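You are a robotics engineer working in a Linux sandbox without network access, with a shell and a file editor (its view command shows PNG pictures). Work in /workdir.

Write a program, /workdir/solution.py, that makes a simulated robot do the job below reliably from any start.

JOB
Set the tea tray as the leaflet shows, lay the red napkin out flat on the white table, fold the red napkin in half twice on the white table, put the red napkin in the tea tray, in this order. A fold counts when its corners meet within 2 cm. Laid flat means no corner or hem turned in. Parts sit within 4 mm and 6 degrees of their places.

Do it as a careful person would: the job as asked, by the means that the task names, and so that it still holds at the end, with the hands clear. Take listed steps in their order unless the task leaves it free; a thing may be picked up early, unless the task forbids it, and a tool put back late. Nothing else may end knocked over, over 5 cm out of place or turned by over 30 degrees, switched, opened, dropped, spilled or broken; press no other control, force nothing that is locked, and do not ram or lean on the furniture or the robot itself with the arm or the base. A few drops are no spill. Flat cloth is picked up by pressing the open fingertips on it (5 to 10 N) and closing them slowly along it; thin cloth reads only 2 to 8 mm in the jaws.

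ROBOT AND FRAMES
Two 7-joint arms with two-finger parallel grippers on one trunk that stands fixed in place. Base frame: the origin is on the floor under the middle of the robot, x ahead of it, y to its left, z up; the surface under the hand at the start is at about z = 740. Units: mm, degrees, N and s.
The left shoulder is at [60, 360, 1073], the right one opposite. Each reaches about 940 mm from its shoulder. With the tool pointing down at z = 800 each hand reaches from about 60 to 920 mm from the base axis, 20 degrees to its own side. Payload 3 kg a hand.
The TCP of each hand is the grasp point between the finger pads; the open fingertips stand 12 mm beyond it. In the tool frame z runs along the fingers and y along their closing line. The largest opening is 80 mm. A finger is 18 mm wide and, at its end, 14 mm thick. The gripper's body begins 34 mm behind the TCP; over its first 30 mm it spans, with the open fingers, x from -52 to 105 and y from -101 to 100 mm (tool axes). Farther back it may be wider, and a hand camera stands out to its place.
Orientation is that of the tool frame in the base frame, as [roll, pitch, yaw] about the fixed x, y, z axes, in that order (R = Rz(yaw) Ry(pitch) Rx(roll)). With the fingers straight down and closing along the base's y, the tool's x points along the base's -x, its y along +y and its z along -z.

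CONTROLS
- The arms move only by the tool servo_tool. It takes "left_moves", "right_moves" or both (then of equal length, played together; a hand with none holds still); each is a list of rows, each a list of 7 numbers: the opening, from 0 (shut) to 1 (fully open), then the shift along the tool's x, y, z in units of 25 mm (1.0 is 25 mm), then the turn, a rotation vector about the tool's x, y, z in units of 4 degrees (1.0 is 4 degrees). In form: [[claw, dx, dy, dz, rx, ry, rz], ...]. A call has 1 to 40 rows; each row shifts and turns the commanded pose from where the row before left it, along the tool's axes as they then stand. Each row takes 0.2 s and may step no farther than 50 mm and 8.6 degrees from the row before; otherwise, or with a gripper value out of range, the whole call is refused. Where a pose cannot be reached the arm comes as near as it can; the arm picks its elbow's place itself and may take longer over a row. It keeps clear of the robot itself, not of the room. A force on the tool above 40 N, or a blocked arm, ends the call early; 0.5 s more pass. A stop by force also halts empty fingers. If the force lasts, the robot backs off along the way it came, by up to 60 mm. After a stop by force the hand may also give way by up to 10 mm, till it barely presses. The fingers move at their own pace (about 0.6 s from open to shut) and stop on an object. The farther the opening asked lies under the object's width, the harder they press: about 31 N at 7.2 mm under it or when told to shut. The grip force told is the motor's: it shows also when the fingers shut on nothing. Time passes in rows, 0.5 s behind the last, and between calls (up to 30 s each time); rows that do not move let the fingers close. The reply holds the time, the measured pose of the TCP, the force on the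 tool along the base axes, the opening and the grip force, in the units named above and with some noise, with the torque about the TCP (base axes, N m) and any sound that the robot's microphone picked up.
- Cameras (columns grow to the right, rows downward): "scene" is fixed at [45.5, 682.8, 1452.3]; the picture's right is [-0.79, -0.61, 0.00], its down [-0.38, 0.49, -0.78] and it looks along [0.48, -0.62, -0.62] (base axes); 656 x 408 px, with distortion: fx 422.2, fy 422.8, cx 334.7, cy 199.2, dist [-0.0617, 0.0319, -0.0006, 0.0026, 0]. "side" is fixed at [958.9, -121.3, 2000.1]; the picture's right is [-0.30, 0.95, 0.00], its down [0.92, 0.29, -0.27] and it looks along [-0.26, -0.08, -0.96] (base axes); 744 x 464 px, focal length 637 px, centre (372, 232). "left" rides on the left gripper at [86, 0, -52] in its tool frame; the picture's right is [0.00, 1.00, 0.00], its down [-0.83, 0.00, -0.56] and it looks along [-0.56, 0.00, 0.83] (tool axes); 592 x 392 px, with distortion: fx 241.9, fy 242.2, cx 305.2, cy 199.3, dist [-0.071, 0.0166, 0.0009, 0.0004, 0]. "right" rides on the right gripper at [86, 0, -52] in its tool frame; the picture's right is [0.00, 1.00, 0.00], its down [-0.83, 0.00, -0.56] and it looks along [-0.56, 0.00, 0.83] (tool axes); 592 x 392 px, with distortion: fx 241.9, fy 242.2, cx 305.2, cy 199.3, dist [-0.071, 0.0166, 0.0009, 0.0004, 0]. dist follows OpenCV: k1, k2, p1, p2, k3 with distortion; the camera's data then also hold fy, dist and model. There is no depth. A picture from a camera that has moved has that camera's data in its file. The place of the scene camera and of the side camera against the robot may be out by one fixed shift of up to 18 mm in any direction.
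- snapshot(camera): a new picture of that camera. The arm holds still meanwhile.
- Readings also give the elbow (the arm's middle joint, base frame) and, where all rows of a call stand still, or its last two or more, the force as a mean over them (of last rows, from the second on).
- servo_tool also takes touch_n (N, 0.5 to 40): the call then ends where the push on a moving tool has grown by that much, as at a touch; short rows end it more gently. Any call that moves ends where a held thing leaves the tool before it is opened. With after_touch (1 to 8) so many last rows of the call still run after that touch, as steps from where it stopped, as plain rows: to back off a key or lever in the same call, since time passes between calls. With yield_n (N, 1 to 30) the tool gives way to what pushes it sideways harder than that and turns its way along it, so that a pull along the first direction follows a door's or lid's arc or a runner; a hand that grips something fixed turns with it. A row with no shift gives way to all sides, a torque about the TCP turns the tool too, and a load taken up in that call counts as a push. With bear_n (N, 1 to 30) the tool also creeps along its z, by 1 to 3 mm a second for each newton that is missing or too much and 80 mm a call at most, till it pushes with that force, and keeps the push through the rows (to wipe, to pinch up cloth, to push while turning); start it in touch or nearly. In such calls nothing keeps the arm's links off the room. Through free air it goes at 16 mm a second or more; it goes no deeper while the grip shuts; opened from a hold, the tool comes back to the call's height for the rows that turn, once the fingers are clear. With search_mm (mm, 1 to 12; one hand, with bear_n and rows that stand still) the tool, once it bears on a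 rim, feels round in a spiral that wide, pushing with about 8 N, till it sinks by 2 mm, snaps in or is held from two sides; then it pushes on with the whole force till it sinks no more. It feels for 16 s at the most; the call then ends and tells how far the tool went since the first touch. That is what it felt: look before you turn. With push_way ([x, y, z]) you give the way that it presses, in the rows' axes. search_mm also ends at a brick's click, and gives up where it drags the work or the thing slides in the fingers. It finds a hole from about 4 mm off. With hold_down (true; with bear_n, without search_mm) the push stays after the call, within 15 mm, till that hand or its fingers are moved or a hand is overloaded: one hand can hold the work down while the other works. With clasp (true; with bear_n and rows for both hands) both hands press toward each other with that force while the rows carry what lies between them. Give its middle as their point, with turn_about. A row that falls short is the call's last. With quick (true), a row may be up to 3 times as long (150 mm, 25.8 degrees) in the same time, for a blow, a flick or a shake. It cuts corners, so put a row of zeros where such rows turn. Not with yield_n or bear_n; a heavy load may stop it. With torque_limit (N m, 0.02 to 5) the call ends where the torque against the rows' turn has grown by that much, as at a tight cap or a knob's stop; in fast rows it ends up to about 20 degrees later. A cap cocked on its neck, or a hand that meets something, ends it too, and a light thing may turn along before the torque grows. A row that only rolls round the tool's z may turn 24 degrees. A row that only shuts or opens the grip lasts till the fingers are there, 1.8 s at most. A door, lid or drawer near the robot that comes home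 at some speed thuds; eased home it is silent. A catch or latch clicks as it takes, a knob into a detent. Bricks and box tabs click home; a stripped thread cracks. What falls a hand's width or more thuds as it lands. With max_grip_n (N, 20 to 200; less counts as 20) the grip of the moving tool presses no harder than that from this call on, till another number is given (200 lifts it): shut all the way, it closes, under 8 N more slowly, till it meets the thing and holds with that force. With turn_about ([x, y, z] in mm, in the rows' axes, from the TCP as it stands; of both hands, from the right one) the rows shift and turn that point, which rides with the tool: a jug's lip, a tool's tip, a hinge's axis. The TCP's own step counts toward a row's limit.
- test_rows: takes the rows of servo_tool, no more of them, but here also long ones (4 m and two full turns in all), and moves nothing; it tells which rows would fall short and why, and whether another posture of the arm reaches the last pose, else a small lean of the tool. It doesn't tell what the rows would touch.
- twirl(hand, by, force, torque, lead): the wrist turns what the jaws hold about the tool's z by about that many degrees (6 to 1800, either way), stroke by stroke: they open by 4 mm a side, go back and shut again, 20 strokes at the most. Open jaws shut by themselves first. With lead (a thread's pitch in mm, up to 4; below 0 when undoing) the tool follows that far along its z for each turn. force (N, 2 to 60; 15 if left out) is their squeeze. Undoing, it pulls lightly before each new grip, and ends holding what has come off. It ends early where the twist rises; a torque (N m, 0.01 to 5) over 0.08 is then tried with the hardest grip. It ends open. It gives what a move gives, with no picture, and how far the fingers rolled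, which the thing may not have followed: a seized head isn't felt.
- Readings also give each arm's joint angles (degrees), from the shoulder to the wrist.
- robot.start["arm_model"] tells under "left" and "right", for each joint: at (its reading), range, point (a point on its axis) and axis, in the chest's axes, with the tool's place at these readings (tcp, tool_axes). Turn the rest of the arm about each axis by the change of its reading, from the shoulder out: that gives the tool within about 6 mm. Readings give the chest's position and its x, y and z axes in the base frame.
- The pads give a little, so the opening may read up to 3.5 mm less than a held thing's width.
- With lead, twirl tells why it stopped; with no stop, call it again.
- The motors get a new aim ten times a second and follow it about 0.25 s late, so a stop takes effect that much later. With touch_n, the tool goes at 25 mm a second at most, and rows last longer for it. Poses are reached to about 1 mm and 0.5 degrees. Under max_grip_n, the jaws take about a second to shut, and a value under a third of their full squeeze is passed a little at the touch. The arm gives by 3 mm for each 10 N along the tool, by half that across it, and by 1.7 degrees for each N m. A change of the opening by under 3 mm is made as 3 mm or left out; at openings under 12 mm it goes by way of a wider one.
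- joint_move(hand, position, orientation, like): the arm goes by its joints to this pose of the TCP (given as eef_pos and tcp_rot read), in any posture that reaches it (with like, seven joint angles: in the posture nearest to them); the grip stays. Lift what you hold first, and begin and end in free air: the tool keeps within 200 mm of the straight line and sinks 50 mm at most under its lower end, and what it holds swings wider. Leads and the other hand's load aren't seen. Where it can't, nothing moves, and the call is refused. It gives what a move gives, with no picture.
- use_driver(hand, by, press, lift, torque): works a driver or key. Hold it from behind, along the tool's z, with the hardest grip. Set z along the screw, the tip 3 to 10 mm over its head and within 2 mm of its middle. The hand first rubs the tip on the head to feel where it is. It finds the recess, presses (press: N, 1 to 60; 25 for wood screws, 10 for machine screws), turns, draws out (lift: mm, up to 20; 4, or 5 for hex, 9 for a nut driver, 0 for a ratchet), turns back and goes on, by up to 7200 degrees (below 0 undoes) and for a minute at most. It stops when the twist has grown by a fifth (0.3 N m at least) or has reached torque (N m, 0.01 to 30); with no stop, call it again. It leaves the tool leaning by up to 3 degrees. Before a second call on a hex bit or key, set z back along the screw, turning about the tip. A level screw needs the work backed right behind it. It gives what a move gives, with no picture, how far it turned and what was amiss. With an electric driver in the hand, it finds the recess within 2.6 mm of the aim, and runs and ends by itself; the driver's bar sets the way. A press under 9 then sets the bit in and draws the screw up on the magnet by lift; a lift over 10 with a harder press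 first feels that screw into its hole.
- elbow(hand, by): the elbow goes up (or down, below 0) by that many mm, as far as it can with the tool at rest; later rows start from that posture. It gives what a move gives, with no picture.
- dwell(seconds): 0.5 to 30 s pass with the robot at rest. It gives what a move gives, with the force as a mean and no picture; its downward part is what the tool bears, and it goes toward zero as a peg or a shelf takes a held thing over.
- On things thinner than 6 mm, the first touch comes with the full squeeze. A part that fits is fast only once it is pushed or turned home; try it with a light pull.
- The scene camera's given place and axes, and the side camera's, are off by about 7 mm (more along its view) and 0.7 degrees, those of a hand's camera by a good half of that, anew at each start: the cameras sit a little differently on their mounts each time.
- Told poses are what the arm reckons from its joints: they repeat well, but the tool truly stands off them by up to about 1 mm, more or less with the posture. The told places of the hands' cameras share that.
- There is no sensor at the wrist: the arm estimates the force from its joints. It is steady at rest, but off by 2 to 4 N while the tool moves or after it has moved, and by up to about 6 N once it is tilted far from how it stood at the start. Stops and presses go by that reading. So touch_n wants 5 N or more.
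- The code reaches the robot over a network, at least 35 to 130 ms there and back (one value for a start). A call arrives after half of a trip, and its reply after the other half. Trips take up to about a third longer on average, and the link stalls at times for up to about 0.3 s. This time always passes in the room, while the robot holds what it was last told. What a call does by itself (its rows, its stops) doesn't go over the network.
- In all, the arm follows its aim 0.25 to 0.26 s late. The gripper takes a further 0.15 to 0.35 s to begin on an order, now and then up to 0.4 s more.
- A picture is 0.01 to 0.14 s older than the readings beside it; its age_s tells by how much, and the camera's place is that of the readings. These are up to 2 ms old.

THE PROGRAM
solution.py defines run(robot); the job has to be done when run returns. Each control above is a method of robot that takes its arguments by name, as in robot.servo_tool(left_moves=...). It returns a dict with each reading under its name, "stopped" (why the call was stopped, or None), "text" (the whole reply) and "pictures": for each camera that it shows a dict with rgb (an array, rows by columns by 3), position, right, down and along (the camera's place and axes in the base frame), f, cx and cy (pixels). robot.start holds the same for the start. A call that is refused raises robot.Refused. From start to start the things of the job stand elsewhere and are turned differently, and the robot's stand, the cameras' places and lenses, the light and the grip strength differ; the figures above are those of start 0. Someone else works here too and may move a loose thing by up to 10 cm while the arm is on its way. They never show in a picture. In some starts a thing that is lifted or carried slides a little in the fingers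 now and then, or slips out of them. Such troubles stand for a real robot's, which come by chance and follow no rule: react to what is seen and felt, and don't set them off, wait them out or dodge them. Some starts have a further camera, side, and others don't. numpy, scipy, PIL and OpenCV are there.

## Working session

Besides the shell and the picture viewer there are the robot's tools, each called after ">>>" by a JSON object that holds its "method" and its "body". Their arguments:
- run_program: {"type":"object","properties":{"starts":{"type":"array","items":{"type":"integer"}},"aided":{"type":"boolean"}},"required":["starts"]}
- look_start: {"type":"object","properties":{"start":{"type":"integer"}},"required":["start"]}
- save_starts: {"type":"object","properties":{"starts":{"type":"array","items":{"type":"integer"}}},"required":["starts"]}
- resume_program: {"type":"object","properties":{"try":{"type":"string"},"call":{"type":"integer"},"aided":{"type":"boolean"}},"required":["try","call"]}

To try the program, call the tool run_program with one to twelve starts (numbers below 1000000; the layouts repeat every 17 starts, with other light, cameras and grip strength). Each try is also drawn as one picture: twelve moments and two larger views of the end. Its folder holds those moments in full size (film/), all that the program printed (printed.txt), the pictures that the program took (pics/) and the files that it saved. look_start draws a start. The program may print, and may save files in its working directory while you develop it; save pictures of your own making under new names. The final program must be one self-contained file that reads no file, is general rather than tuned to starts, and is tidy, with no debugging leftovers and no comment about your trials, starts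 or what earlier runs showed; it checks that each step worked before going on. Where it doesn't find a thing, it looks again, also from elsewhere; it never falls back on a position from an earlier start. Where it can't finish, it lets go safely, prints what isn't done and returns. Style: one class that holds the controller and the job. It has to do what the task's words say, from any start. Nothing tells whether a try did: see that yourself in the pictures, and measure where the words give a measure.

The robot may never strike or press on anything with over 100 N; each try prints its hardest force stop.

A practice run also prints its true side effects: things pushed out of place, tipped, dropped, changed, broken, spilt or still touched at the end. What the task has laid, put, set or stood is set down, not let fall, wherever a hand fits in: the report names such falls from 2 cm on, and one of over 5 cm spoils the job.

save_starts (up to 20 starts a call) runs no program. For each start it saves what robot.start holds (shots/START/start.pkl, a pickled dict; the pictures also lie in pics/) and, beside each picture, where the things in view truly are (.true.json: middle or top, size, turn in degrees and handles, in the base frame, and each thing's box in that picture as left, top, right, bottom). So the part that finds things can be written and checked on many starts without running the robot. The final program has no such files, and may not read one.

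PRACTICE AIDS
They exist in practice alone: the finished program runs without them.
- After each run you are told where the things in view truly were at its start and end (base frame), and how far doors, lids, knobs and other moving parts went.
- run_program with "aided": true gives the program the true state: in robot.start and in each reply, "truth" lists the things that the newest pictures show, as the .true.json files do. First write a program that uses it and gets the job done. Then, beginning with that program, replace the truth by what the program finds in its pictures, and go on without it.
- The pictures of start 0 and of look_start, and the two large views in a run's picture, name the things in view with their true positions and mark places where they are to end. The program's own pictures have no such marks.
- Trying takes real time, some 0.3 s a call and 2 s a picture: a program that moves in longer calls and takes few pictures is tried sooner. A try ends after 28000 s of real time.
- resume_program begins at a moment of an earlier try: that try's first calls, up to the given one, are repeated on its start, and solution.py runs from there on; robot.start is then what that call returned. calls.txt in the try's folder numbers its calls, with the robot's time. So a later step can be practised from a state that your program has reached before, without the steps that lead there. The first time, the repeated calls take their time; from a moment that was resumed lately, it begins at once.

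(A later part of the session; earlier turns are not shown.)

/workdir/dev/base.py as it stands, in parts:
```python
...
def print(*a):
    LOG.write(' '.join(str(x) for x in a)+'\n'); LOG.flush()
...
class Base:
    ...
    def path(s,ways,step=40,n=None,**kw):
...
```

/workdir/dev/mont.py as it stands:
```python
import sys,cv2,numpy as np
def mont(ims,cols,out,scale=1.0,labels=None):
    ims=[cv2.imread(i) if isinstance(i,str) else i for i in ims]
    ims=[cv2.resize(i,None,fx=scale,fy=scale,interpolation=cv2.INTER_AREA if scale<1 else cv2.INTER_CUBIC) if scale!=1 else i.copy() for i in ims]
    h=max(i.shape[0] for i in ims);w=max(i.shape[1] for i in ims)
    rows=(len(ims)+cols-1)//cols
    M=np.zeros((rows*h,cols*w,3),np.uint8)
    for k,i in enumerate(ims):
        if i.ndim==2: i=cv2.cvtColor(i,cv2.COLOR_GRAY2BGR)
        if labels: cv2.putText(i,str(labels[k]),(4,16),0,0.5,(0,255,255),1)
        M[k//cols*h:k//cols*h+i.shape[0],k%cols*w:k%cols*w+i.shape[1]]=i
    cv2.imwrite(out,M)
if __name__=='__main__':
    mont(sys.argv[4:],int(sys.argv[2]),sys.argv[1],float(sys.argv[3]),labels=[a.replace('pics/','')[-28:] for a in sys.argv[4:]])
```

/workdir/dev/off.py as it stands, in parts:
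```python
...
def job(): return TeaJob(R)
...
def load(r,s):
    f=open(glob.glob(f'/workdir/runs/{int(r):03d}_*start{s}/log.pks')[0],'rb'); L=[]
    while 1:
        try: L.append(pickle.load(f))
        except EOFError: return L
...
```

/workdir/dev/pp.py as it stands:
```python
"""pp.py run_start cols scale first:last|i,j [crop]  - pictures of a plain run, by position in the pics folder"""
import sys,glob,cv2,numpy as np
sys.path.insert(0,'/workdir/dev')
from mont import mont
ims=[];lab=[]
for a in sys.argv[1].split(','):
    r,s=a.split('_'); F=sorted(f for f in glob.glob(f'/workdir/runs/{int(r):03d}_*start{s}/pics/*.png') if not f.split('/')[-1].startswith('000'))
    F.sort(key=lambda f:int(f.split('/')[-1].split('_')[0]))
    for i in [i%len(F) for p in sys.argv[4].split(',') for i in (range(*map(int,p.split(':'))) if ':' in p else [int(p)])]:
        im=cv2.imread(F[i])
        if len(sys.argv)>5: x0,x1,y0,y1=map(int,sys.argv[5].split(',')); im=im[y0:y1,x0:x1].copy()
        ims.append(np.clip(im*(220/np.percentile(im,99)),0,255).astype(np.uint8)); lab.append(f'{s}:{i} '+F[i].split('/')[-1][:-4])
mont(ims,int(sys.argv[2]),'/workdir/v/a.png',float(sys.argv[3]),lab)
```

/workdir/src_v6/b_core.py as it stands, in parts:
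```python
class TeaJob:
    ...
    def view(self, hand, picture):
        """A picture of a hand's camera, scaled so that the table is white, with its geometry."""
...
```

View /workdir/runs/124_start522/film.png

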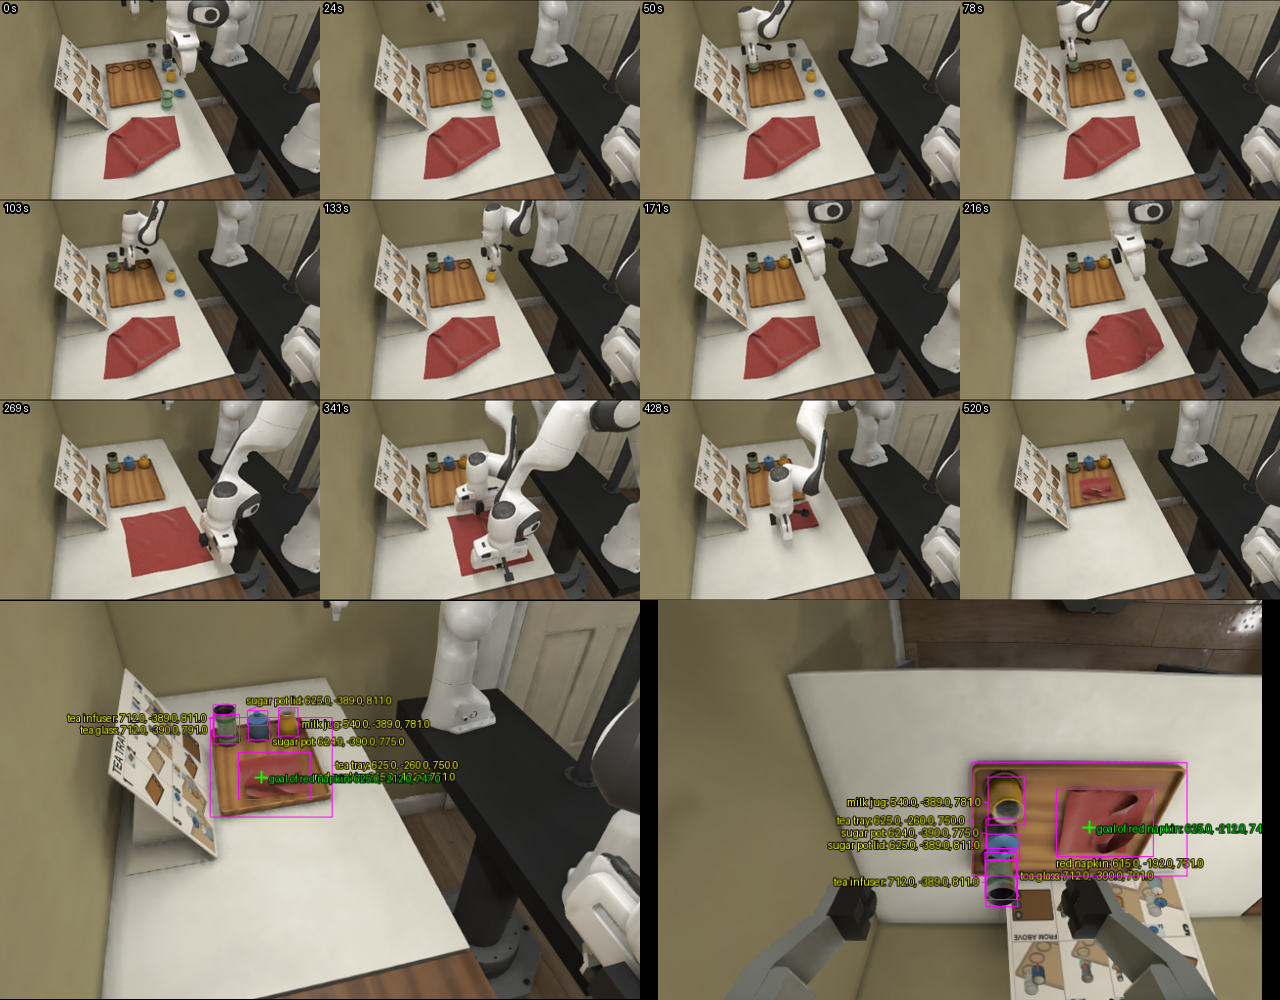

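```bash
cd /workdir && cat src/f_fold.py src/g_job.py
```

```text
    def pat(self, hand, napkin, corners, level):
        """Pat those corners that are within reach down to a level, so that none stands up."""
        for corner in corners:
            spot = at(corner + unit(napkin["centre"] - corner) * 10, level)
            for tilt in (0, 12, -12, 25):
                pose = tool(0, tilt)
                low = spot - pose[:, 2] * (TOUCH - TABLE) + [0, 0, abs(tilt) / 6]
                if self.strain(hand, low + [0, 0, 30], pose) == 0:
                    if self.fly(hand, low + [0, 0, 40], pose, 0.0):
                        self.go(hand, (low, None, None), step=10, rest=0, touch_n=8)
                        self.go(hand, (low + [0, 0, 40], None, None), step=10, rest=0)
                    break

    # --------------------------------------------------------------- folding

    def has_cloth(self, hand, least=0.8):
        return least < self.opening(hand) < 18

    def hem_middles(self, napkin):
        """Middles of the left and right hems, from two opposite views in which the camera's errors cancel."""
        middles, frame = [], axes(napkin["yaw"])
        for yaw in (90, -90):
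            seen = self.see_napkin("left", napkin["centre"], yaw)
            for halfway in (seen["corners"][[1, 0]] + seen["corners"][[2, 3]]) / 2:
                local = (seen["outline"] - halfway) @ frame.T
                hem = local[np.all(np.abs(local) < [20, 60], axis=1), 1]
                middles.append(halfway + frame[1] * np.median(hem))
        return np.mean([middles[:2], middles[2:]], axis=0)

    def side_by_side(self, napkin, spots, claw):
        """Bring both hands over two spots on the napkin; gives a function that moves them alike, or None.

        That function takes points, each a shift along the napkin and a height over the table.
        """
        along = axes(napkin["yaw"])[0]
        poses = {"left": tool(napkin["yaw"] - 90), "right": tool(napkin["yaw"] + 90)}

        def both(*points, **options):
            return self.move({hand: [(at(spot + along * shift, TOUCH + height), poses[hand], None)
                                     for shift, height in points]
                              for hand, spot in zip(HANDS, spots)}, **options)

        for attempt in range(2):
            if all(self.fly(hand, at(spot, TOUCH + 35), poses[hand], claw)
                   for hand, spot in zip(HANDS, spots)):
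                return both
            self.park("right")
            self.park("left")
        return None

    def smooth(self, napkin):
        """Draw the napkin a little way by its near or far corners, which pulls any ridge in it flat."""
        near, far, frame = napkin["corners"][[1, 0]], napkin["corners"][[2, 3]], axes(napkin["yaw"])
        sign, corners = (1, far) if napkin["centre"][0] < NEAREST_FOLD else (-1, near)
        pull = sign * (15 + np.clip(NAPKIN - np.min((far - near) @ frame[0]), 0, 30))
        self.park("left")
        both = self.side_by_side(napkin, corners - np.array([[28 * sign, 22], [28 * sign, -22]]) @ frame, 0.0)
        if both:
            both((0, 4), rest=0)
            both((0, 4), (pull, 4), least=5, rest=1, bear_n=5)
            both((pull, 50), rest=0)
            self.park("right")
        return self.see_napkin("left", napkin["centre"] + [15 * sign, 0])

    def first_fold(self, napkin, least):
        """Pinch the middles of two opposite hems, lift, and lay the two halves down together."""
        inward = np.array([[1.5, -9], [1.5, 9]]) @ axes(napkin["yaw"])
        both = self.side_by_side(napkin, self.hem_middles(napkin) + inward, 0.5)
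        if not both:
            raise RuntimeError("the napkin's hems are out of reach")
        both((0, 7.5), rest=0)
        self.move({hand: [(None, None, None), (None, None, 0.0)] for hand in HANDS},
                  least=[7, 6], rest=3, bear_n=7)
        if all([self.has_cloth(hand, least) for hand in HANDS]):
            both((0, 5), (0, 5), (0, 35), least=[1, 2, 4], rest=0)
            hang, ahead = NAPKIN / 2 - 15, max(0.0, NEAREST_FOLD - napkin["centre"][0])
            if both((0, 60), (0, hang + 50), (35 + ahead, hang + 50), (35 + ahead, hang + 25), step=20):
                both((ahead + 20, hang), (ahead - 25, 0.72 * hang), (ahead - 0.8 * hang, 25),
                     (ahead - hang, 8), step=15)
        self.move({hand: [(None, None, 0.4), (None, None, None),
                          (self.position(hand) + [0, 0, 70], None, None)] for hand in HANDS},
                  least=[1, 2, 4], rest=0)

    def pad_pose(self, tip, way, lean, yaw, width=0.0):
        """Pose with the rear fingertip at tip and the hand leaning toward the level direction way."""
        leaning = turn(np.cross([0, 0, 1], at(way, 0)), lean)
        return tip + leaning @ at(way * width / 2, TOUCH - TABLE), leaning @ tool(yaw), width / 80

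    def end_of(self, napkin, sign):
        """Middle of the napkin's far (sign 1) or near (sign -1) end."""
        along, across = frame = axes(napkin["yaw"])
        local = (napkin["outline"] - napkin["centre"]) @ frame.T * [sign, 1]
        hem = local[(local[:, 0] > 0) & (np.abs(local[:, 1]) < 30), 0]
        sides = local[np.abs(local[:, 0] - np.median(hem) + 25) < 15, 1]
        return napkin["centre"] + along * sign * np.median(hem) + across * (sides.min() + sides.max()) / 2

    def near_end(self, strip):
        """Where the middle of the strip's near end would lie if it did not droop over the table's edge."""
        along, seen = axes(strip["yaw"])[0], self.end_of(strip, -1)
        return seen + along * ((self.end_of(strip, 1) - seen) @ along - NAPKIN - 2.5)

    def near_corner(self, napkin):
        return napkin["outline"][napkin["outline"][:, 0].argmin()]

    def hang_over_edge(self, hand, napkin, y, yaw, overhang):
        """Slide the napkin till its near end (at yaw 0) or corner (at yaw 45) is past the table's edge."""
        for attempt in range(7):
            end = self.near_corner(napkin) if yaw else self.near_end(napkin)
            goal = np.array([self.near_edge - overhang + (napkin["centre"] - end)[0], y])
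            spin = wrap(yaw - napkin["yaw"], 90)
            placed = np.all(np.abs(napkin["centre"] - goal) < [3 + attempt / 3, 15])
            if placed and abs(spin) < (4 if yaw else 2.5):
                return napkin
            self.slide(hand, napkin["centre"], goal, spin)
            napkin = self.see_napkin(hand, goal)
        raise RuntimeError("the napkin does not slide to the table's edge")

    def edge_pose(self, hand, y, tip, lean, width=0.0):
        """Pose with the rear fingertip at tip, which is counted ahead and up from the table's edge."""
        return self.pad_pose(np.array([self.near_edge + tip[0], y, TABLE + tip[1]]), np.array([1.0, 0.0]),
                             lean, 90 if hand == "right" else -90, width)

    def scoop(self, hand, y, least):
        """Raise an overhanging end with one pad and shut on it; lets go if the jaws read under least."""
        if not self.fly(hand, *self.edge_pose(hand, y, (-42, 45), -12, 79), clear=TABLE + 130):
            raise RuntimeError("the table's edge is out of reach")
        for ease in (0, 4, 9, 12):      # close to the robot's body the hand has to lean less while it is low
            way = [self.edge_pose(hand, y, (-42, -2), -12, 79),
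                   self.edge_pose(hand, y, (-40, -17), ease / 3 - 22, 79),
                   *[self.edge_pose(hand, y, tip, np.interp(tip[1], [-23, -10], [ease - 32, -32]), 79)
                     for tip in SCOOP[:-1]]]
            if self.in_reach(hand, way):
                break
        if self.go(hand, *way, step=6, rest=1, touch_n=18):
            # The jaws follow two rows late, so each pose is reckoned for the width of two rows before.
            widths, tips = np.linspace(79, 0, 11), np.linspace(*SCOOP[-2:], 13)
            self.go(hand, *[(*self.edge_pose(hand, y, tips[i], -32, widths[max(0, i - 2)])[:2],
                             widths[min(i, 10)] / 80) for i in range(1, 13)], step=6)
            if self.has_cloth(hand, least):
                return True
        self.let_go(hand, y)
        return False

    def let_go(self, hand, y):
        """Open the jaws at the table's edge and draw the pad out from under the cloth."""
        self.go(hand, self.edge_pose(hand, y, (0, 14), -20, 79), self.edge_pose(hand, y, (-20, 4), -16, 79),
                self.edge_pose(hand, y, (-40, 0), -12, 79), self.edge_pose(hand, y, (-40, 45), -12, 79),
                least=[10, 4, 4, 2])

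    def let_down(self, hand, tip, way, yaw):
        """Lean forward, open the front finger away from the held hem so that it sinks flat, and rise."""
        self.go(hand, self.pad_pose(tip + [0, 0, 2], way, 20, yaw), least=6)
        self.go(hand, (None, None, 0.2), rest=4)
        self.go(hand, self.pad_pose(tip + [0, 0, 10], way, 12, yaw, 56), least=6, rest=4)
        self.go(hand, self.pad_pose(tip + [0, 0, 70], way, 0, yaw, 56), least=3, rest=0)

    def far_hem(self, hand, strip):
        """How far the strip's far hem now lies ahead of its place in strip, or NaN if it does not show."""
        far = self.end_of(strip, 1)
        outline = self.red_outline(self.look(hand), far)[0]
        local = np.empty((0, 2)) if outline is None else (outline - far) @ axes(strip["yaw"]).T
        hem = local[(np.abs(local[:, 0] + 12) < 30) & (np.abs(local[:, 1]) < 30), 0]
        return np.median(hem) if len(hem) > 20 else np.nan

    def second_fold(self, hand, strip, least):
        """Take the strip's near end at the table's edge and carry it over onto the far end; True if it held.

        The strip is first drawn taut; two pictures from one place tell how far that shifts the far end.
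        The hand leans back all the way, so that the free corners trail and are not tucked under.
        """
        ahead, yaw, (along, across) = np.array([1.0, 0.0]), 90 if hand == "right" else -90, axes(strip["yaw"])
        far, start = self.end_of(strip, 1), np.array([self.near_edge - 3, self.near_end(strip)[1]])

        def arch(goal, shares):
            heights = TABLE + np.interp(shares, [0, 0.2, 0.65, 1], [16, 65, 65, 24])
            leans = np.interp(shares, [0, 0.15, 0.7, 1], [-20, -25, -25, -14])
            return [self.pad_pose(at(start + (goal - start) * share, z), ahead, lean, yaw)
                    for share, z, lean in zip(shares, heights, leans)]

        rise = arch(far - along * 40, np.linspace(0, 0.6, 10))
        self.fly(hand, *rise[-1])
        before = self.far_hem(hand, strip)
        if not self.scoop(hand, start[1], least):
            return False
        self.go(hand, rise[0], step=4)
        self.go(hand, *rise[1:], step=20)
        drawn = np.nan_to_num(before - self.far_hem(hand, strip), nan=8.5)
        goal = far - along * (drawn + np.interp(drawn, [5, 20], [21, 27])) + across * 3
        self.go(hand, *arch(goal, np.linspace(0.6, 1, 8)[1:]), step=20)
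        self.let_down(hand, at(goal, TABLE + 14), ahead, yaw)
        return True

    def carry_to_tray(self, y, least):
        """Take the folded napkin by its loose corners and lay it down on the free part of the tray."""
        if not self.scoop("right", y, least):
            return False
        start, back = np.array([self.near_edge + 9, y, TABLE + 20]), np.array([-1.0, 0.0])
        way, yaw, hang = unit([-1.0, 1.0]) @ axes(self.tray[2]), 45 + self.tray[2], 195.0
        goal = at(self.on_tray([0, 55]) + way * 78, TRAY_FLOOR + 14)

        def over(behind, above, lean):
            return self.pad_pose(goal + at(-way * behind, above), way, lean, yaw)

        self.go("right", self.pad_pose(start + [30, 0, 70], back, 10, 90),
                self.pad_pose(at(start + [90, 0, 0], TABLE + hang + 55), back, 0, 90),
                over(hang + 15, hang + 30, 0), step=15)
        self.go("right", *[over(behind * hang, above * hang, lean) for behind, above, lean in (
            (1.0, 0.9, 0), (0.75, 0.65, 4), (0.45, 0.37, 8), (0.2, 0.13, 10), (0, 0, 12))], step=12)
        self.let_down("right", goal, way, yaw)
        return True

    # --------------------------------------------------------------- the job

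    def set_tray(self):
        self.survey()
        for name in PARTS:
            self.set_part(name)
        self.park("right")

    def survey_left(self):
        """Set the left camera true and measure the free part of the table with it."""
        view = self.look_from("left", (-90, 400), 335, 0, 15)
        self.calibrate("left", [((-60, 185), 200, 45, 20), ((-40, 190), 170, 90, 20),
                                ((-80, 120), 250, 105, 22)])
        self.left_edge = self.find_edge("left", view, (-100, 300), (0, 1))
        error = self.find_edge("left", view, (-160, 350), (-1, 0)) - self.near_edge
        if abs(error) < 10:
            self.mount["left"][:3] -= view["axes"][:, 0] * error

    def edge_work(self):
        """The hand that reaches the whole strip when it lies at the near edge, and where along the edge."""
        y = self.tray[1] + 285
        if np.linalg.norm([self.near_edge + 297, y] - SHOULDER["right"]) < 760:
            return "right", y
        return "left", max(y, 110.0)

    def lay_out(self):
        self.survey_left()
        self.napkin = self.lay_flat(self.see_napkin("left", self.work_spot()))

    def has_size(self, *size):
        """Whether the napkin was last seen as a neat oblong of about these shares of its side."""
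        excess = np.sort(self.napkin["size"]) - np.multiply(size, NAPKIN)
        return np.all((excess > -12) & (excess < 28)) and self.napkin["gaps"].max() < 24

    def fold_once(self):
        for least in (1.65, 1.55, 0.8, 0.8):
            self.first_fold(self.smooth(self.napkin), least)
            self.park("right")
            self.napkin = self.see_napkin("left", self.work_spot())
            if self.has_size(0.5, 1):
                return
            self.napkin = self.lay_flat(self.napkin)
        raise RuntimeError("the first fold does not take")

    def fold_twice(self):
        hand, y = self.edge_work()
        if hand == "right":
            self.park("left")
        spot = np.array([self.near_edge + NAPKIN / 2 + 25, max(y, self.napkin["centre"][1])])
        self.slide(hand, self.napkin["centre"], spot, 90 - self.napkin["yaw"])
        self.napkin = self.see_napkin(hand, spot)
        for least in (1.95, 1.85, 0.8, 0.8):
            strip = self.hang_over_edge(hand, self.napkin, y, 0, 22)
            carried = self.second_fold(hand, strip, least)
            self.napkin = self.see_napkin(hand, strip["centre"] + [70 * carried, 0])
            if self.napkin["size"][0] < 0.9 * NAPKIN:
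                break
        self.pat(hand, self.napkin, self.napkin["corners"][2:3], TABLE + 5)
        self.napkin = self.see_napkin(hand, self.napkin["centre"])
        if not self.has_size(0.5, 0.5):
            raise RuntimeError("the corners of the second fold do not meet")

    def put_away(self):
        hand, y = self.edge_work()
        spot = np.array([self.near_edge + 125, y + 25])
        self.slide(hand, self.napkin["centre"], spot, 135 - self.napkin["yaw"])
        self.park("left")
        for least in (2.75, 2.4, 0.8, 0.8):
            self.napkin = self.hang_over_edge("right", self.see_napkin("right", spot), y, 45, 29)
            if self.carry_to_tray(self.near_corner(self.napkin)[1], least):
                break
        else:
            raise RuntimeError("the folded napkin cannot be picked up")
        self.napkin = self.see_napkin("right", self.on_tray([-20, 48]))
        self.pat("right", self.napkin, self.napkin["corners"][1:2], TRAY_FLOOR + 4)
        self.napkin = self.see_napkin("right", self.on_tray([-20, 48]))
        inside = np.all(np.abs((self.napkin["outline"] - self.tray[:2]) @ axes(self.tray[2]).T) < TRAY_HALF)
        if not (inside and self.has_size(0.5, 0.5)):
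            raise RuntimeError("the napkin does not lie folded within the tray")

    def check_tray(self):
        """Look once more at the top part in each ring."""
        for name in ("milk jug", "sugar pot lid", "tea infuser"):
            view = self.look_from("right", (PARTS[name]["ring"], RING_ROW), 160, self.tray[2], 0)
            self.follow_tray(view)
            foot, share = self.fit_part(view, name, self.seat(name))
            if share < 0.3 or np.linalg.norm(foot - self.seat(name)) > 4:
                raise RuntimeError(f"the {name} is no longer seen in its place")

    def withdraw(self):
        """Set down whatever a hand still holds and take both hands clear."""
        for hand in HANDS:
            if self.claw[hand] == 0 and self.opening(hand) > 0.8:
                self.go(hand, (at(self.position(hand), TOUCH + 2), None, None), step=5, touch_n=6)
                self.go(hand, (None, None, 1.0), least=4, rest=4)
            self.park(hand)

    def do_job(self):
        steps = (("set the tea tray", self.set_tray), ("lay the napkin flat", self.lay_out),
                 ("fold it once", self.fold_once), ("fold it again", self.fold_twice),
                 ("put it in the tray", self.put_away), ("check the tea set", self.check_tray))
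        for number, (_, step) in enumerate(steps):
            try:
                step()
            except (RuntimeError, ValueError, self.robot.Refused) as trouble:
                print(f"Not done: {', '.join(words for words, _ in steps[number:])}; {trouble}.")
                break
        else:
            print("The tray is set, and the napkin lies folded in it.")
        self.withdraw()


def run(robot):
    TeaJob(robot).do_job()
```

```bash
cd /workdir && ls runs/124_start522/pics | grep png | tail -22 | tr '\n' ' '; python3 dev/pp.py 124_522 3 0.75 -15:-3; sed -n '225,330p' runs/124_start522/calls.txt | cut -c1-150
```

```text
149_left.png 154_left.png 161_left.png 165_left.png 172_left.png 198_left.png 200_left.png 206_left.png 220_left.png 228_right.png 235_right.png 237_right.png 245_right.png 252_right.png 258_right.png 264_right.png 271_right.png 285_right.png 291_right.png 293_right.png 295_right.png 297_right.png 225 451.0 s servo_tool
226 451.8 s servo_tool
227 454.3 s servo_tool
228 455.2 s servo_tool
229 457.6 s servo_tool
230 457.6 s snapshot
231 461.4 s servo_tool
232 461.4 s test_rows
233 467.2 s servo_tool
234 470.8 s servo_tool
235 479.3 s servo_tool
236 481.4 s servo_tool
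237 488.0 s servo_tool
238 490.1 s servo_tool
239 496.5 s servo_tool
240 499.0 s servo_tool
241 500.1 s servo_tool
242 502.3 s servo_tool
243 502.3 s snapshot
244 504.7 s servo_tool
245 506.9 s servo_tool
246 508.2 s servo_tool
247 510.6 s servo_tool
248 510.6 s snapshot
249 512.8 s servo_tool
250 512.8 s snapshot
251 514.6 s servo_tool
252 514.6 s snapshot
253 516.4 s servo_tool
254 516.4 s snapshot
255 517.9 s servo_tool
256 520.3 s joint_move
```

View /workdir/v/a.png

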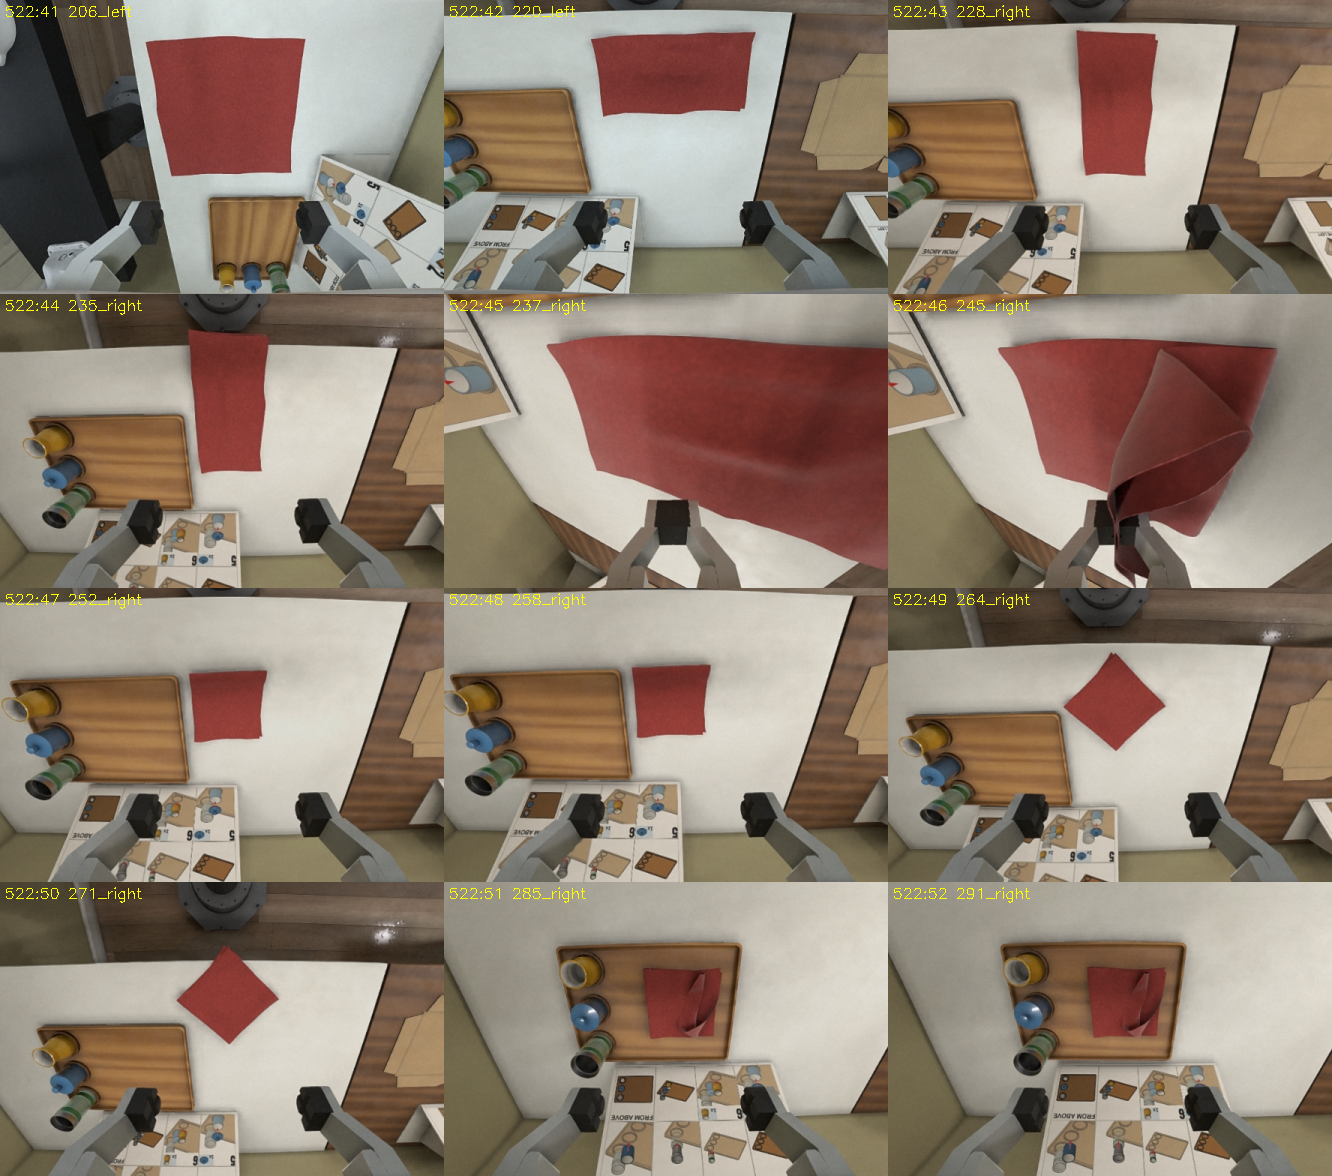

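```bash
cd /workdir && cat src/e_flat.py; cat mk.sh; cat dev/e40.py | head -80
```

```text
    # ----------------------------------------------------- seeing the napkin

    def red_outline(self, view, around, z=TABLE + 1, reach=420.0):
        """Outline of the largest red patch on the plane at z, and whether all of it shows."""
        box = (around[0] - reach, around[0] + reach, around[1] - reach, around[1] + reach)
        score = self.plan(view, view["warm"] - 0.8 * view["yellow"], box, z, 1.5)
        red = cv2.morphologyEx((score > 0.27).astype(np.uint8), cv2.MORPH_OPEN, np.ones((3, 3)))
        patches = cv2.findContours(red, cv2.RETR_EXTERNAL, cv2.CHAIN_APPROX_NONE)[0]
        patch = max(patches, key=cv2.contourArea, default=None)
        if patch is None or cv2.contourArea(patch) < 800:
            return None, False
        cells = patch[:, 0, ::-1]
        unseen = cv2.dilate(np.isnan(score).astype(np.uint8), np.ones((5, 5)), borderValue=1)
        return cells * 1.5 + [box[0], box[2]], not unseen[cells[:, 0], cells[:, 1]].any()

    def shape(self, outline):
        """The rectangle that hugs an outline best, and how far the outline falls back from it."""
        def gaps(yaw):
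            local = outline @ axes(yaw).T
            return np.minimum(local - local.min(axis=0), local.max(axis=0) - local).min(axis=1)

        yaw = max(np.arange(-45, 45, 0.5), key=lambda a: np.exp(-gaps(a) / 5).sum())
        local = outline @ axes(yaw).T
        low, high = local.min(axis=0), local.max(axis=0)
        box = np.array([low, [low[0], high[1]], high, [high[0], low[1]]]) @ axes(yaw)
        outward = np.array([[-1, -1], [-1, 1], [1, 1], [1, -1]])
        return {"outline": outline, "yaw": yaw, "centre": box.mean(axis=0), "size": high - low,
                "gaps": gaps(yaw), "corners": outline[np.argmax(local @ outward.T, axis=0)]}

    def see_napkin(self, hand, around, yaw=0.0):
        """Look at the napkin from above, from other places too until all of it shows."""
        for attempt in range(5):
            self.fly(hand, at(around - 25 * axes(yaw)[0], TABLE + 335 + 25 * attempt), tool(yaw, 10), 1.0)
            outline, whole = self.red_outline(self.look(hand), around)
            if whole:
                return self.shape(outline)
            if outline is None:
                around = around + [(-120, 0), (120, -200), (0, 400), (0, -200), (0, 0)][attempt]
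            else:
                around = (outline.min(axis=0) + outline.max(axis=0)) / 2
        raise RuntimeError("the napkin cannot be found")

    # ------------------------------------------------------- laying it flat

    def work_spot(self):
        """Middle of the free part of the table beside the tray."""
        return np.array([self.near_edge + NAPKIN / 2 + 52,
                         (self.tray[1] + TRAY_HALF[1] + self.left_edge) / 2])

    def slide(self, hand, start, goal, spin):
        """Rest the open fingertips on the napkin and slide it over the table."""
        self.fly(hand, at(start, TOUCH + 25), tool(-spin / 2), 0.8)
        self.go(hand, (at(start, TOUCH + 4), None, None), rest=0)
        count = int(max(3, np.linalg.norm(goal - start) / 12, abs(spin) / 4))
        self.go(hand, (None, None, None), (at(goal, self.position(hand)[2]), tool(spin / 2), None),
                least=[5, count], rest=1, bear_n=5)
        self.go(hand, (at(self.position(hand), TOUCH + 50), None, None), rest=0)

    def turned_in(self, napkin, round_number):
        """The place on the outline where the cloth is turned in most and the way out, or None."""
        outline, gaps = napkin["outline"], gaussian_filter1d(napkin["gaps"], 6, mode="wrap")
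        lack = NAPKIN - napkin["size"]
        if gaps.max() > max(20, lack.max() / 2):
            i = int(gaps.argmax())
            along = unit(outline[(i + 20) % len(outline)] - outline[i - 20])
            out = np.array([along[1], -along[0]])
            return outline[i], out * np.sign(out @ (outline[i] - napkin["centre"]))
        if lack.max() < 20:
            return None
        k = int(lack.argmax())
        out = axes(napkin["yaw"])[k] * (1 if round_number // 3 % 2 else -1)
        aside = np.array([out[1], -out[0]]) * (round_number % 3 - 1) * 100
        aim = napkin["centre"] + out * napkin["size"][k] / 2 + aside
        return outline[np.linalg.norm(outline - aim, axis=1).argmin()], out

    def brush(self, spot, out):
        """Roll a fold outward with the fingertips just above the table."""
        far = np.linalg.norm(spot - SHOULDER["left"]) > 740
        yaw = wrap(heading(out), 180, -20)
        pose = tool(yaw, -12 * np.sign(axes(yaw)[0] @ (spot - SHOULDER["left"])) if far else 0)
        height = TOUCH + (5.5 if far else 4.0)
        start, end = spot - out * 45, spot + out * 20
        self.fly("left", at(start, height + 25), pose, 0.4)
        self.go("left", (at(start, height), None, None), (at(end, height), None, None),
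                (at(end + out * 8, height + 40), None, None), step=12, rest=0)

    def lay_flat(self, napkin):
        """Brush out whatever is turned in until the napkin is a full square on the work spot."""
        home = self.work_spot()
        for round_number in range(40):
            fold = self.turned_in(napkin, round_number)
            goal = home - (fold[1] * 20 if fold else 0)
            off = np.linalg.norm(napkin["centre"] - goal)
            if off > (45 if fold else 15) or abs(napkin["yaw"]) > (12 if fold else 4):
                self.slide("left", napkin["centre"], goal, -napkin["yaw"])
            elif fold:
                self.brush(*fold)
            else:
                self.pat("left", napkin, napkin["corners"], TABLE + 1)
                return napkin
            napkin = self.see_napkin("left", home)
        raise RuntimeError("the napkin does not lie flat")

#!/bin/bash
cd /workdir; rm -f dev/cnt/*; cat src/[a-g]_*.py dev/hook.py dev/nap_dev.py dev/trace.py dev/$1.py | grep -v "^exec(open" > solution.py; python -c "compile(open('/workdir/solution.py').read(),'s','exec')" && echo built $1
def run(robot):
    s=Dev(Spy(robot))
    try:
        for f,tag in((s.set_tray,'set'),(s.lay_out,'flat'),(s.fold_once,'fold1'),(s.fold_twice,'fold2'),(s.put_away,'end'),(s.check_tray,'ok')):
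            f(); s.note(tag)
    except RuntimeError as e: log('S FAILED',e)
    s.withdraw()
```

```bash
cd /workdir && python3 - <<'E'
import numpy as np,itertools
C={522:[[538,-112,749],[547,-108,749],[548,-159,779],[544,-120,748]],
523:[[645,-112,748],[644,-113,749],[645,-120,753],[648,-119,748]],
524:[[590,-13,749],[593,-12,749],[591,-21,752],[594,-19,748]],
525:[[536,-66,748],[543,-63,749],[545,-73,755],[539,-71,748]],
526:[[541,-68,748],[541,-66,750],[542,-74,752],[545,-75,748]],
527:[[639,-14,748],[638,-16,749],[641,-24,754],[645,-20,748]],
528:[[636,-116,749],[637,-116,750],[639,-122,751],[641,-121,748]],
529:[[582,-163,749],[583,-162,749],[586,-167,750],[586,-172,748]],
530:[[641,-111,749],[643,-109,749],[644,-121,755],[645,-117,748]],
531:[[490,-166,748],[491,-163,749],[493,-175,756],[493,-174,748]],
532:[[583,-121,749],[586,-118,749],[588,-124,750],[587,-125,748]],
533:[[541,-64,749],[544,-64,749],[545,-73,755],[546,-71,748]]}
P={522:(625,-260,[712,-390],[624,-390],[540,-389]),523:(725,-260,[811,-389],[726,-390],[639,-389]),524:(675,-160,[762,-289],[676,-289],[589,-290]),
525:(625,-210,[712,-339],[626,-338],[537,-339]),526:(625,-210,[712,-339],[625,-339],[539,-341]),527:(725,-160,[812,-289],[724,-289],[640,-289]),
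528:(725,-260,[810,-389],[725,-391],[639,-390]),529:(675,-310,[762,-439],[674,-439],[589,-439]),530:(725,-260,[810,-390],[724,-388],[638,-389]),
531:(575,-310,[661,-439],[574,-440],[489,-440]),532:(675,-260,[761,-387],[674,-387],[590,-389]),533:(625,-210,[713,-339],[624,-339],[538,-340])}
for s,c in C.items():
    c=np.array(c,float); p=P[s]
    e=[np.linalg.norm(np.array(q)-[p[0]+d,p[1]-129]) for q,d in zip(p[2:],(86.5,0,-86.5))]
    print(s,round(max(np.linalg.norm(a-b) for a,b in itertools.combinations(c,2)),1),np.round(e,1))
E
python3 dev/pp.py 124_522,124_523,124_524,124_525,124_526,124_527,124_528,124_529,124_530,124_531,124_532,124_533 4 1.6 -5 200,410,60,240
```

```text
522 59.2 [1.1 1.4 1.5]
523 9.4 [0.5 1.4 0.5]
524 9.7 [0.5 1.  1.1]
525 13.4 [0.5 1.4 1.5]
526 10.0 [0.5 0.  2.1]
527 11.8 [0.5 1.  1.5]
528 7.1 [1.5 2.  1.1]
529 10.5 [0.5 1.  0.5]
530 13.5 [1.8 1.4 0.5]
531 14.0 [0.5 1.4 1.1]
532 7.1 [2.1 2.2 1.5]
533 11.5 [1.5 1.  1.1]
```

View /workdir/v/a.png

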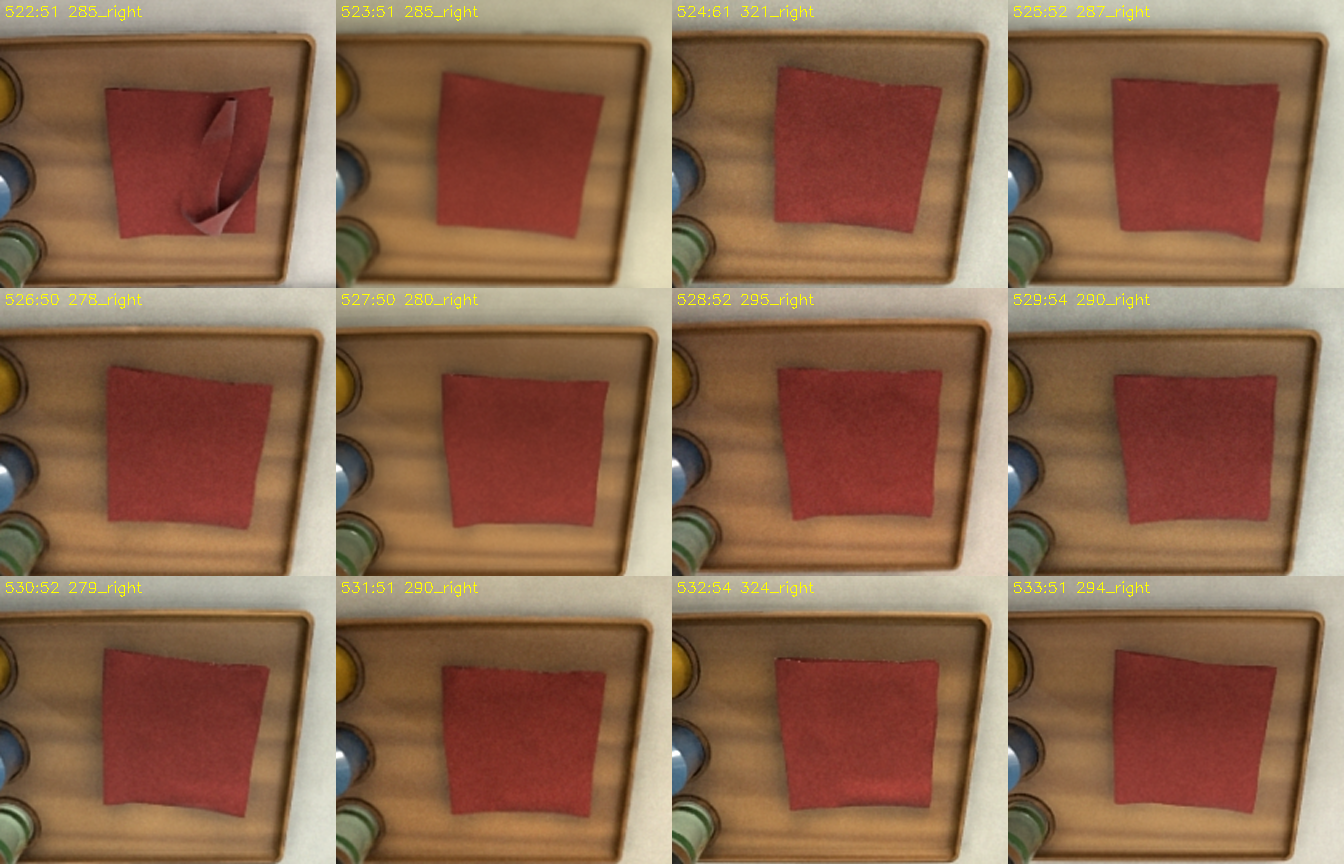

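```bash
cd /workdir && cat dev/e57.py; cat dev/off.py; cat dev/nap_dev.py | head -70; grep -n "BODY_BOX" -B12 -A14 src/d_set.py src/d_parts.py | head -90
```

```text
def closeups(s,hand,n):
    c=n['corners'][2]
    for yaw,tilt,h,back in ((0,0,60,0),(45,35,60,30),(90,0,60,0),(45,0,40,10),(-135,0,50,0),(-135,-15,40,20)):
        if s.fly(hand,at(c-axes(yaw)[0]*back*-1,TABLE+h),tool(yaw,tilt),1.0): s.robot.tag=' close'; s.look(hand); s.robot.tag=''
def run(robot):
    s=Dev(Spy(robot)); truth_state(s)
    hand,y=s.edge_work()
    s.napkin=s.see_napkin(hand,np.array(s.robot.T['red napkin']['centre'][:2],float))
    closeups(s,hand,s.napkin); s.park('right')
    try: s.lay_out()
    except RuntimeError as e: print('FAIL',e)
    print(''.join(l[:52]+'\n' for l in open('log.txt') if l[0] in 'N'))
"""offline access to the job class"""
import glob,pickle,numpy as np,cv2,sys
sys.path.insert(0,'/workdir/dev')
from mont import mont
src=''.join(open(f).read() for f in sorted(glob.glob('/workdir/src/[a-g]_*.py')))
exec(compile(src,'src','exec'),globals())
class R: start={}
def job(): return TeaJob(R)
def old(s): return pickle.load(open(f'/workdir/runs/006_start{s}/log.pkl','rb'))
def load(r,s):
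    f=open(glob.glob(f'/workdir/runs/{int(r):03d}_*start{s}/log.pks')[0],'rb'); L=[]
    while 1:
        try: L.append(pickle.load(f))
        except EOFError: return L
def tr(r): return {x['name']+('_top' if 'top' in x else ''):x for x in r.get('truth') or []}
def show(v): return np.clip(v['rgb'][:,:,::-1]*220,0,255).astype(np.uint8).copy()
OLD=(17,18,19,20,24,26,28,31)
np.set_printoptions(precision=1,suppress=True,linewidth=200)
def V(j,x):
    j.state=x[3]; return j.view(x[0],x[2]['pictures'][x[0]])
_C={}
def cal(s):
    L=old(s); j=job(); T={}
    for x in L[:9]: T.update(tr(x[2]))
    j.tray=np.array(T['tea tray']['centre'][:2]+[0.]); g=lambda tag:[V(j,x) for x in L if x[1]==tag and x[0]=='right']
    j.fit_tray(g('survey')+g('over')+g('tray'),True,True); return j,L,T
def foot(x): return np.array(x['centre'][:2]+[x['foot_top_z'][0]],float)
import json
class Dev(TeaJob):
    def aided(s): return bool(s.robot.T)
    def see_napkin(s,hand,around,yaw=0.0):
        n=super().see_napkin(hand,around,yaw); s.short(n); return n
    def in_reach(s,hand,way):
        r=super().in_reach(hand,way)
        if not r: log('R',s.robot.test_rows(**{hand + "_moves": s.rows(hand, way, [2] * len(way))})['text'][:400].replace('\n',' '))
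        return r
    def first_fold(s,n,least):
        s.G=0; super().first_fold(n,least); s.G=1
    def tent(s):
        s.robot.tag=' tent'; s.robot.snapshot(camera='left'); s.robot.snapshot(camera='right'); s.robot.tag=''
    def rel(s,hand,tag):
        s.robot.tag=' '+tag; s.robot.snapshot(camera=hand); s.robot.tag=''
        if s.aided():
            C=np.array(s.robot.T['red napkin']['own_corners']); L=(C-s.position(hand))@s.orientation(hand)
            log('T',tag,hand,'open',s.opening(hand),'lean %.0f'%np.degrees(np.arcsin(s.orientation(hand)[0,2])),' '.join('(%d,%d,%d)'%(l[0],l[1],12-l[2]) for l in L if np.linalg.norm(l)<130))
    def has_cloth(s,h,least=0.8):
        r=super().has_cloth(h,least); x=''
        if getattr(s,'G',1): s.rel(h,'scooped')
        log('H',h,s.opening(h),x,'' if r else 'EMPTY'); return r
    def short(s,n):
        x=''
        if 'red napkin' in s.robot.T:
            t=s.robot.T['red napkin']; C=np.array(t['own_corners']); x=str(C[1,:2].astype(int))+' '.join('(%d,%d,%d)'%tuple(c) for c in (C-[*C[1,:2],740]))+f" top {t['top_z']} max {np.linalg.norm(C[:,None]-C,axis=2).max():.0f}"
        log('N',f"c{np.round(n['centre']-s.tray[:2])} yaw {n['yaw']} size {n['size'].round()} gap {n['gaps'].max():.0f} |",x)
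    def tf(s,name):
        t=s.robot.T.get(name); return np.array(t['centre'][:2]+[t['foot_top_z'][0]],float) if t else np.full(3,np.nan)
    def hover(s,name,f):
        p=super().hover(name,f); log('P hover',name,s.feet[name],'err',s.feet[name]-s.tf(name),p,'clear %.0f'%s.clearance(name,s.feet[name]+[0,0,PARTS[name]['grip']],tool(*p))); return p
    def take(s,name,p):
        r=super().take(name,p)
        if not r: log('P TAKE FAILED',name)
        return r
    def carry(s,name,*a):
        r=super().carry(name,*a)
        if not r: log('P CARRY FAILED',name)
        return r
    def set_aside(s,name,t): log('P ASIDE',name); return super().set_aside(name,t)
    def second_fold(s,hand,strip,least):
        s.hems=[]; s.goal=np.zeros(2); s.keep(); r=super().second_fold(hand,strip,least); s.keep(); log('F2 drawn %.1f depth %.1f n %d'%(s.hems[0]-s.hems[-1],s.hems[0],0),'goal',s.goal,'ends',s.end_of(strip,-1),s.end_of(strip,1)); return r
    def far_hem(s,*a):
        r=super().far_hem(*a); s.hems.append(r); return r
    def let_down(s,hand,tip,*a):
        s.goal=tip[:2]; return super().let_down(hand,tip,*a)
    def keep(s):
        if s.aided(): log('C',np.array(s.robot.T['red napkin']['own_corners'],int).tolist())
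    def search_part(s,name): log('P SEARCH',name); return super().search_part(name)
    def lower(s,name,foot):
        r=super().lower(name,foot)
        if r>4.5: log('P HIGH',name,'%.1f'%r)
        return r
    def settle(s,name,high):
        n=s.robot.n; r=super().settle(name,high); t=s.robot.T.get('tea tray')
        log('P sits',name,r,'high %.1f'%high,'RETAKEN'*(s.robot.n>n+1),'off',s.off_ring.get(PARTS[name]['ring']),*(('true',s.tf(name)-[t['centre'][0]+PARTS[name]['ring'],t['centre'][1]-129,740+PARTS[name]['seat']],s.robot.T[name]['tilt']) if t and name in s.robot.T else ())); return r
    def note(s,tag):
        t=s.robot.T.get('tea tray')
        log('S',tag,s.robot.n,'tray',s.tray,t and t['centre'],'edges',np.array([s.near_edge or np.nan,s.left_edge or np.nan,s.wall])-s.tray[[0,1,1]],'mount',s.mount['right'],s.mount['left'])
        pickle.dump({k:v for k,v in s.__dict__.items() if k not in('robot','state')},open(f'state_{s.robot.n}.pk','wb'))
    def restore(s,*paths):
        s.robot.snapshot(camera='scene'); t=np.array(s.robot.T["white table_top"]["top"][:2])-[50,93]
        D=min((pickle.load(open('/workdir/runs/'+p+'.pk','rb')) for p in paths),key=lambda d:np.linalg.norm(d['tray'][:2]-t))
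        s.__dict__.update(D); s.claw={h:min(1,s.opening(h)/80) for h in HANDS}
    def auto(s,run,tag):
        import glob
        s.robot.snapshot(camera='scene'); here=np.array([s.position(h) for h in HANDS]); best=None
        t=np.array(s.robot.T["white table_top"]["top"][:2])-[50,93]; clock=s.robot.start['clock']
        for d in glob.glob(f'/workdir/runs/{run:03d}_*'):
            for l in open(d+'/log.txt'):
src/d_set.py-46-    def clearance(self, name, position, orientation):
src/d_set.py-47-        """Least distance from the open right hand to the wall, the tray's rim and the other parts."""
src/d_set.py-48-        angles = np.radians(np.arange(0, 360, 20))
src/d_set.py-49-        circle = np.stack([np.cos(angles), np.sin(angles), 0 * angles], axis=1)
src/d_set.py-50-        points = [[position[0] + x, self.wall, position[2] + 60] for x in range(-150, 151, 15)]
src/d_set.py-51-        points += list(self.tray_rim(self.tray)[0] - [0, 0, 3])
src/d_set.py-52-        for other, foot in self.feet.items():
src/d_set.py-53-            if other != name:
src/d_set.py-54-                for radius, height in PARTS[other]["profile"]:
src/d_set.py-55-                    points += list(foot + circle * radius + [0, 0, height])
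src/d_set.py-56-        local = ((np.array(points) - position) @ orientation)[:, None]
src/d_set.py-57-        half = min(PARTS[name]["width"] + 30, 80) / 2 + 20
src/d_set.py:58:        boxes = np.array([BODY_BOX, [(-11, -half, -34), (11, half, 12)]], float)
src/d_set.py-59-        outside = np.maximum(boxes[:, 0] - local, local - boxes[:, 1])
src/d_set.py-60-        return (np.linalg.norm(outside.clip(0), axis=2) + outside.max(axis=2).clip(max=0)).min()
src/d_set.py-61-
src/d_set.py-62-    def room(self, name, position, yaw, tilt):
src/d_set.py-63-        """How well a pose suits the right hand: its clearance, less any strain on the arm."""
src/d_set.py-64-        pose = tool(yaw, tilt)
src/d_set.py-65-        strain = max(self.strain("right", position + [0, 0, up], pose) for up in (0, 60))
src/d_set.py-66-        twist = max(0, abs(wrap(yaw, 360)) - 120)
src/d_set.py-67-        return min(self.clearance(name, position, pose), 14) - strain / 2 - 3 * twist
src/d_set.py-68-
src/d_set.py-69-    def grip_angles(self, name, failed):
src/d_set.py-70-        """The yaw and tilt at which the hand reaches a part and has room, away from yaws that failed."""
src/d_set.py-71-        usual, position = PARTS[name]["tilt"], self.feet[name] + [0, 0, PARTS[name]["grip"]]
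src/d_set.py-72-
```

```bash
cd /workdir && sed -n 70,140p dev/nap_dev.py; cat runs/124_start522/pics/285_right.json; cat > dev/ruf.py <<'E'
import sys,json,glob,re
sys.path.insert(0,'/workdir/dev')
from off import *
def views(d):
    j=job(); F=sorted(glob.glob(d+'/pics/*_right.json')+glob.glob(d+'/pics/*_left.json'),key=lambda f:int(f.split('/')[-1].split('_')[0]))
    out=[]
    for f in F:
        h='right' if 'right' in f.split('/')[-1] else 'left'
        if f.split('/')[-1].startswith('000'): continue
        out.append((h,f))
    def V(h,f):
        p=json.load(open(f)); p['rgb']=cv2.imread(f[:-4]+'png')[:,:,::-1]; j.state={h+'_opening':79.9}; return j.view(h,p)
    V(*[o for o in out if o[0]=='right'][0]); V(*[o for o in out if o[0]=='left'][0])
    return j,out,V
E
```

```text
            for l in open(d+'/log.txt'):
                if l.startswith('S '+tag):
                    k=int(l.split(' tray')[0].split()[-1]); D=pickle.load(open(f'{d}/state_{k}.pk','rb'))
                    e=np.linalg.norm(D['tray'][:2]-t)+abs(json.load(open(glob.glob(d+'/pics/*scene.json')[0]))['f']-s.fx())*100
                    if best is None or e<best[0]: best=(e,D,d)
        s.__dict__.update(best[1]); s.claw={h:min(1,s.opening(h)/80) for h in HANDS}; log('S restored',best[2][-8:],best[0])
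    def fx(s): return s.robot.pics[0][2]['pictures']['scene']['f']
    def now(s,tag,cam='scene'):
        s.robot.snapshot(camera=cam); t=s.robot.T['red napkin']; C=np.array(t['own_corners']); log('C',tag,C.astype(int).tolist(),t['top_z'],'max %.0f'%np.linalg.norm(C[:,None]-C,axis=2).max()); return C
def counter():
    import os
    for i in range(1000):
        try: os.close(os.open(f'/workdir/dev/cnt/{i}',os.O_CREAT|os.O_EXCL)); return i
        except FileExistsError: pass
{"position": [504.0, -213.0, 1140.4], "right": [0.0063, 1.0, 0.0002], "down": [0.9116, -0.0059, 0.4111], "along": [0.4111, -0.0024, -0.9116], "f": 241.9, "cx": 305.2, "cy": 199.3, "fy": 242.2, "dist": [-0.071, 0.0166, 0.0009, 0.0004, 0], "model": "radial", "age_s": 0.104}
```

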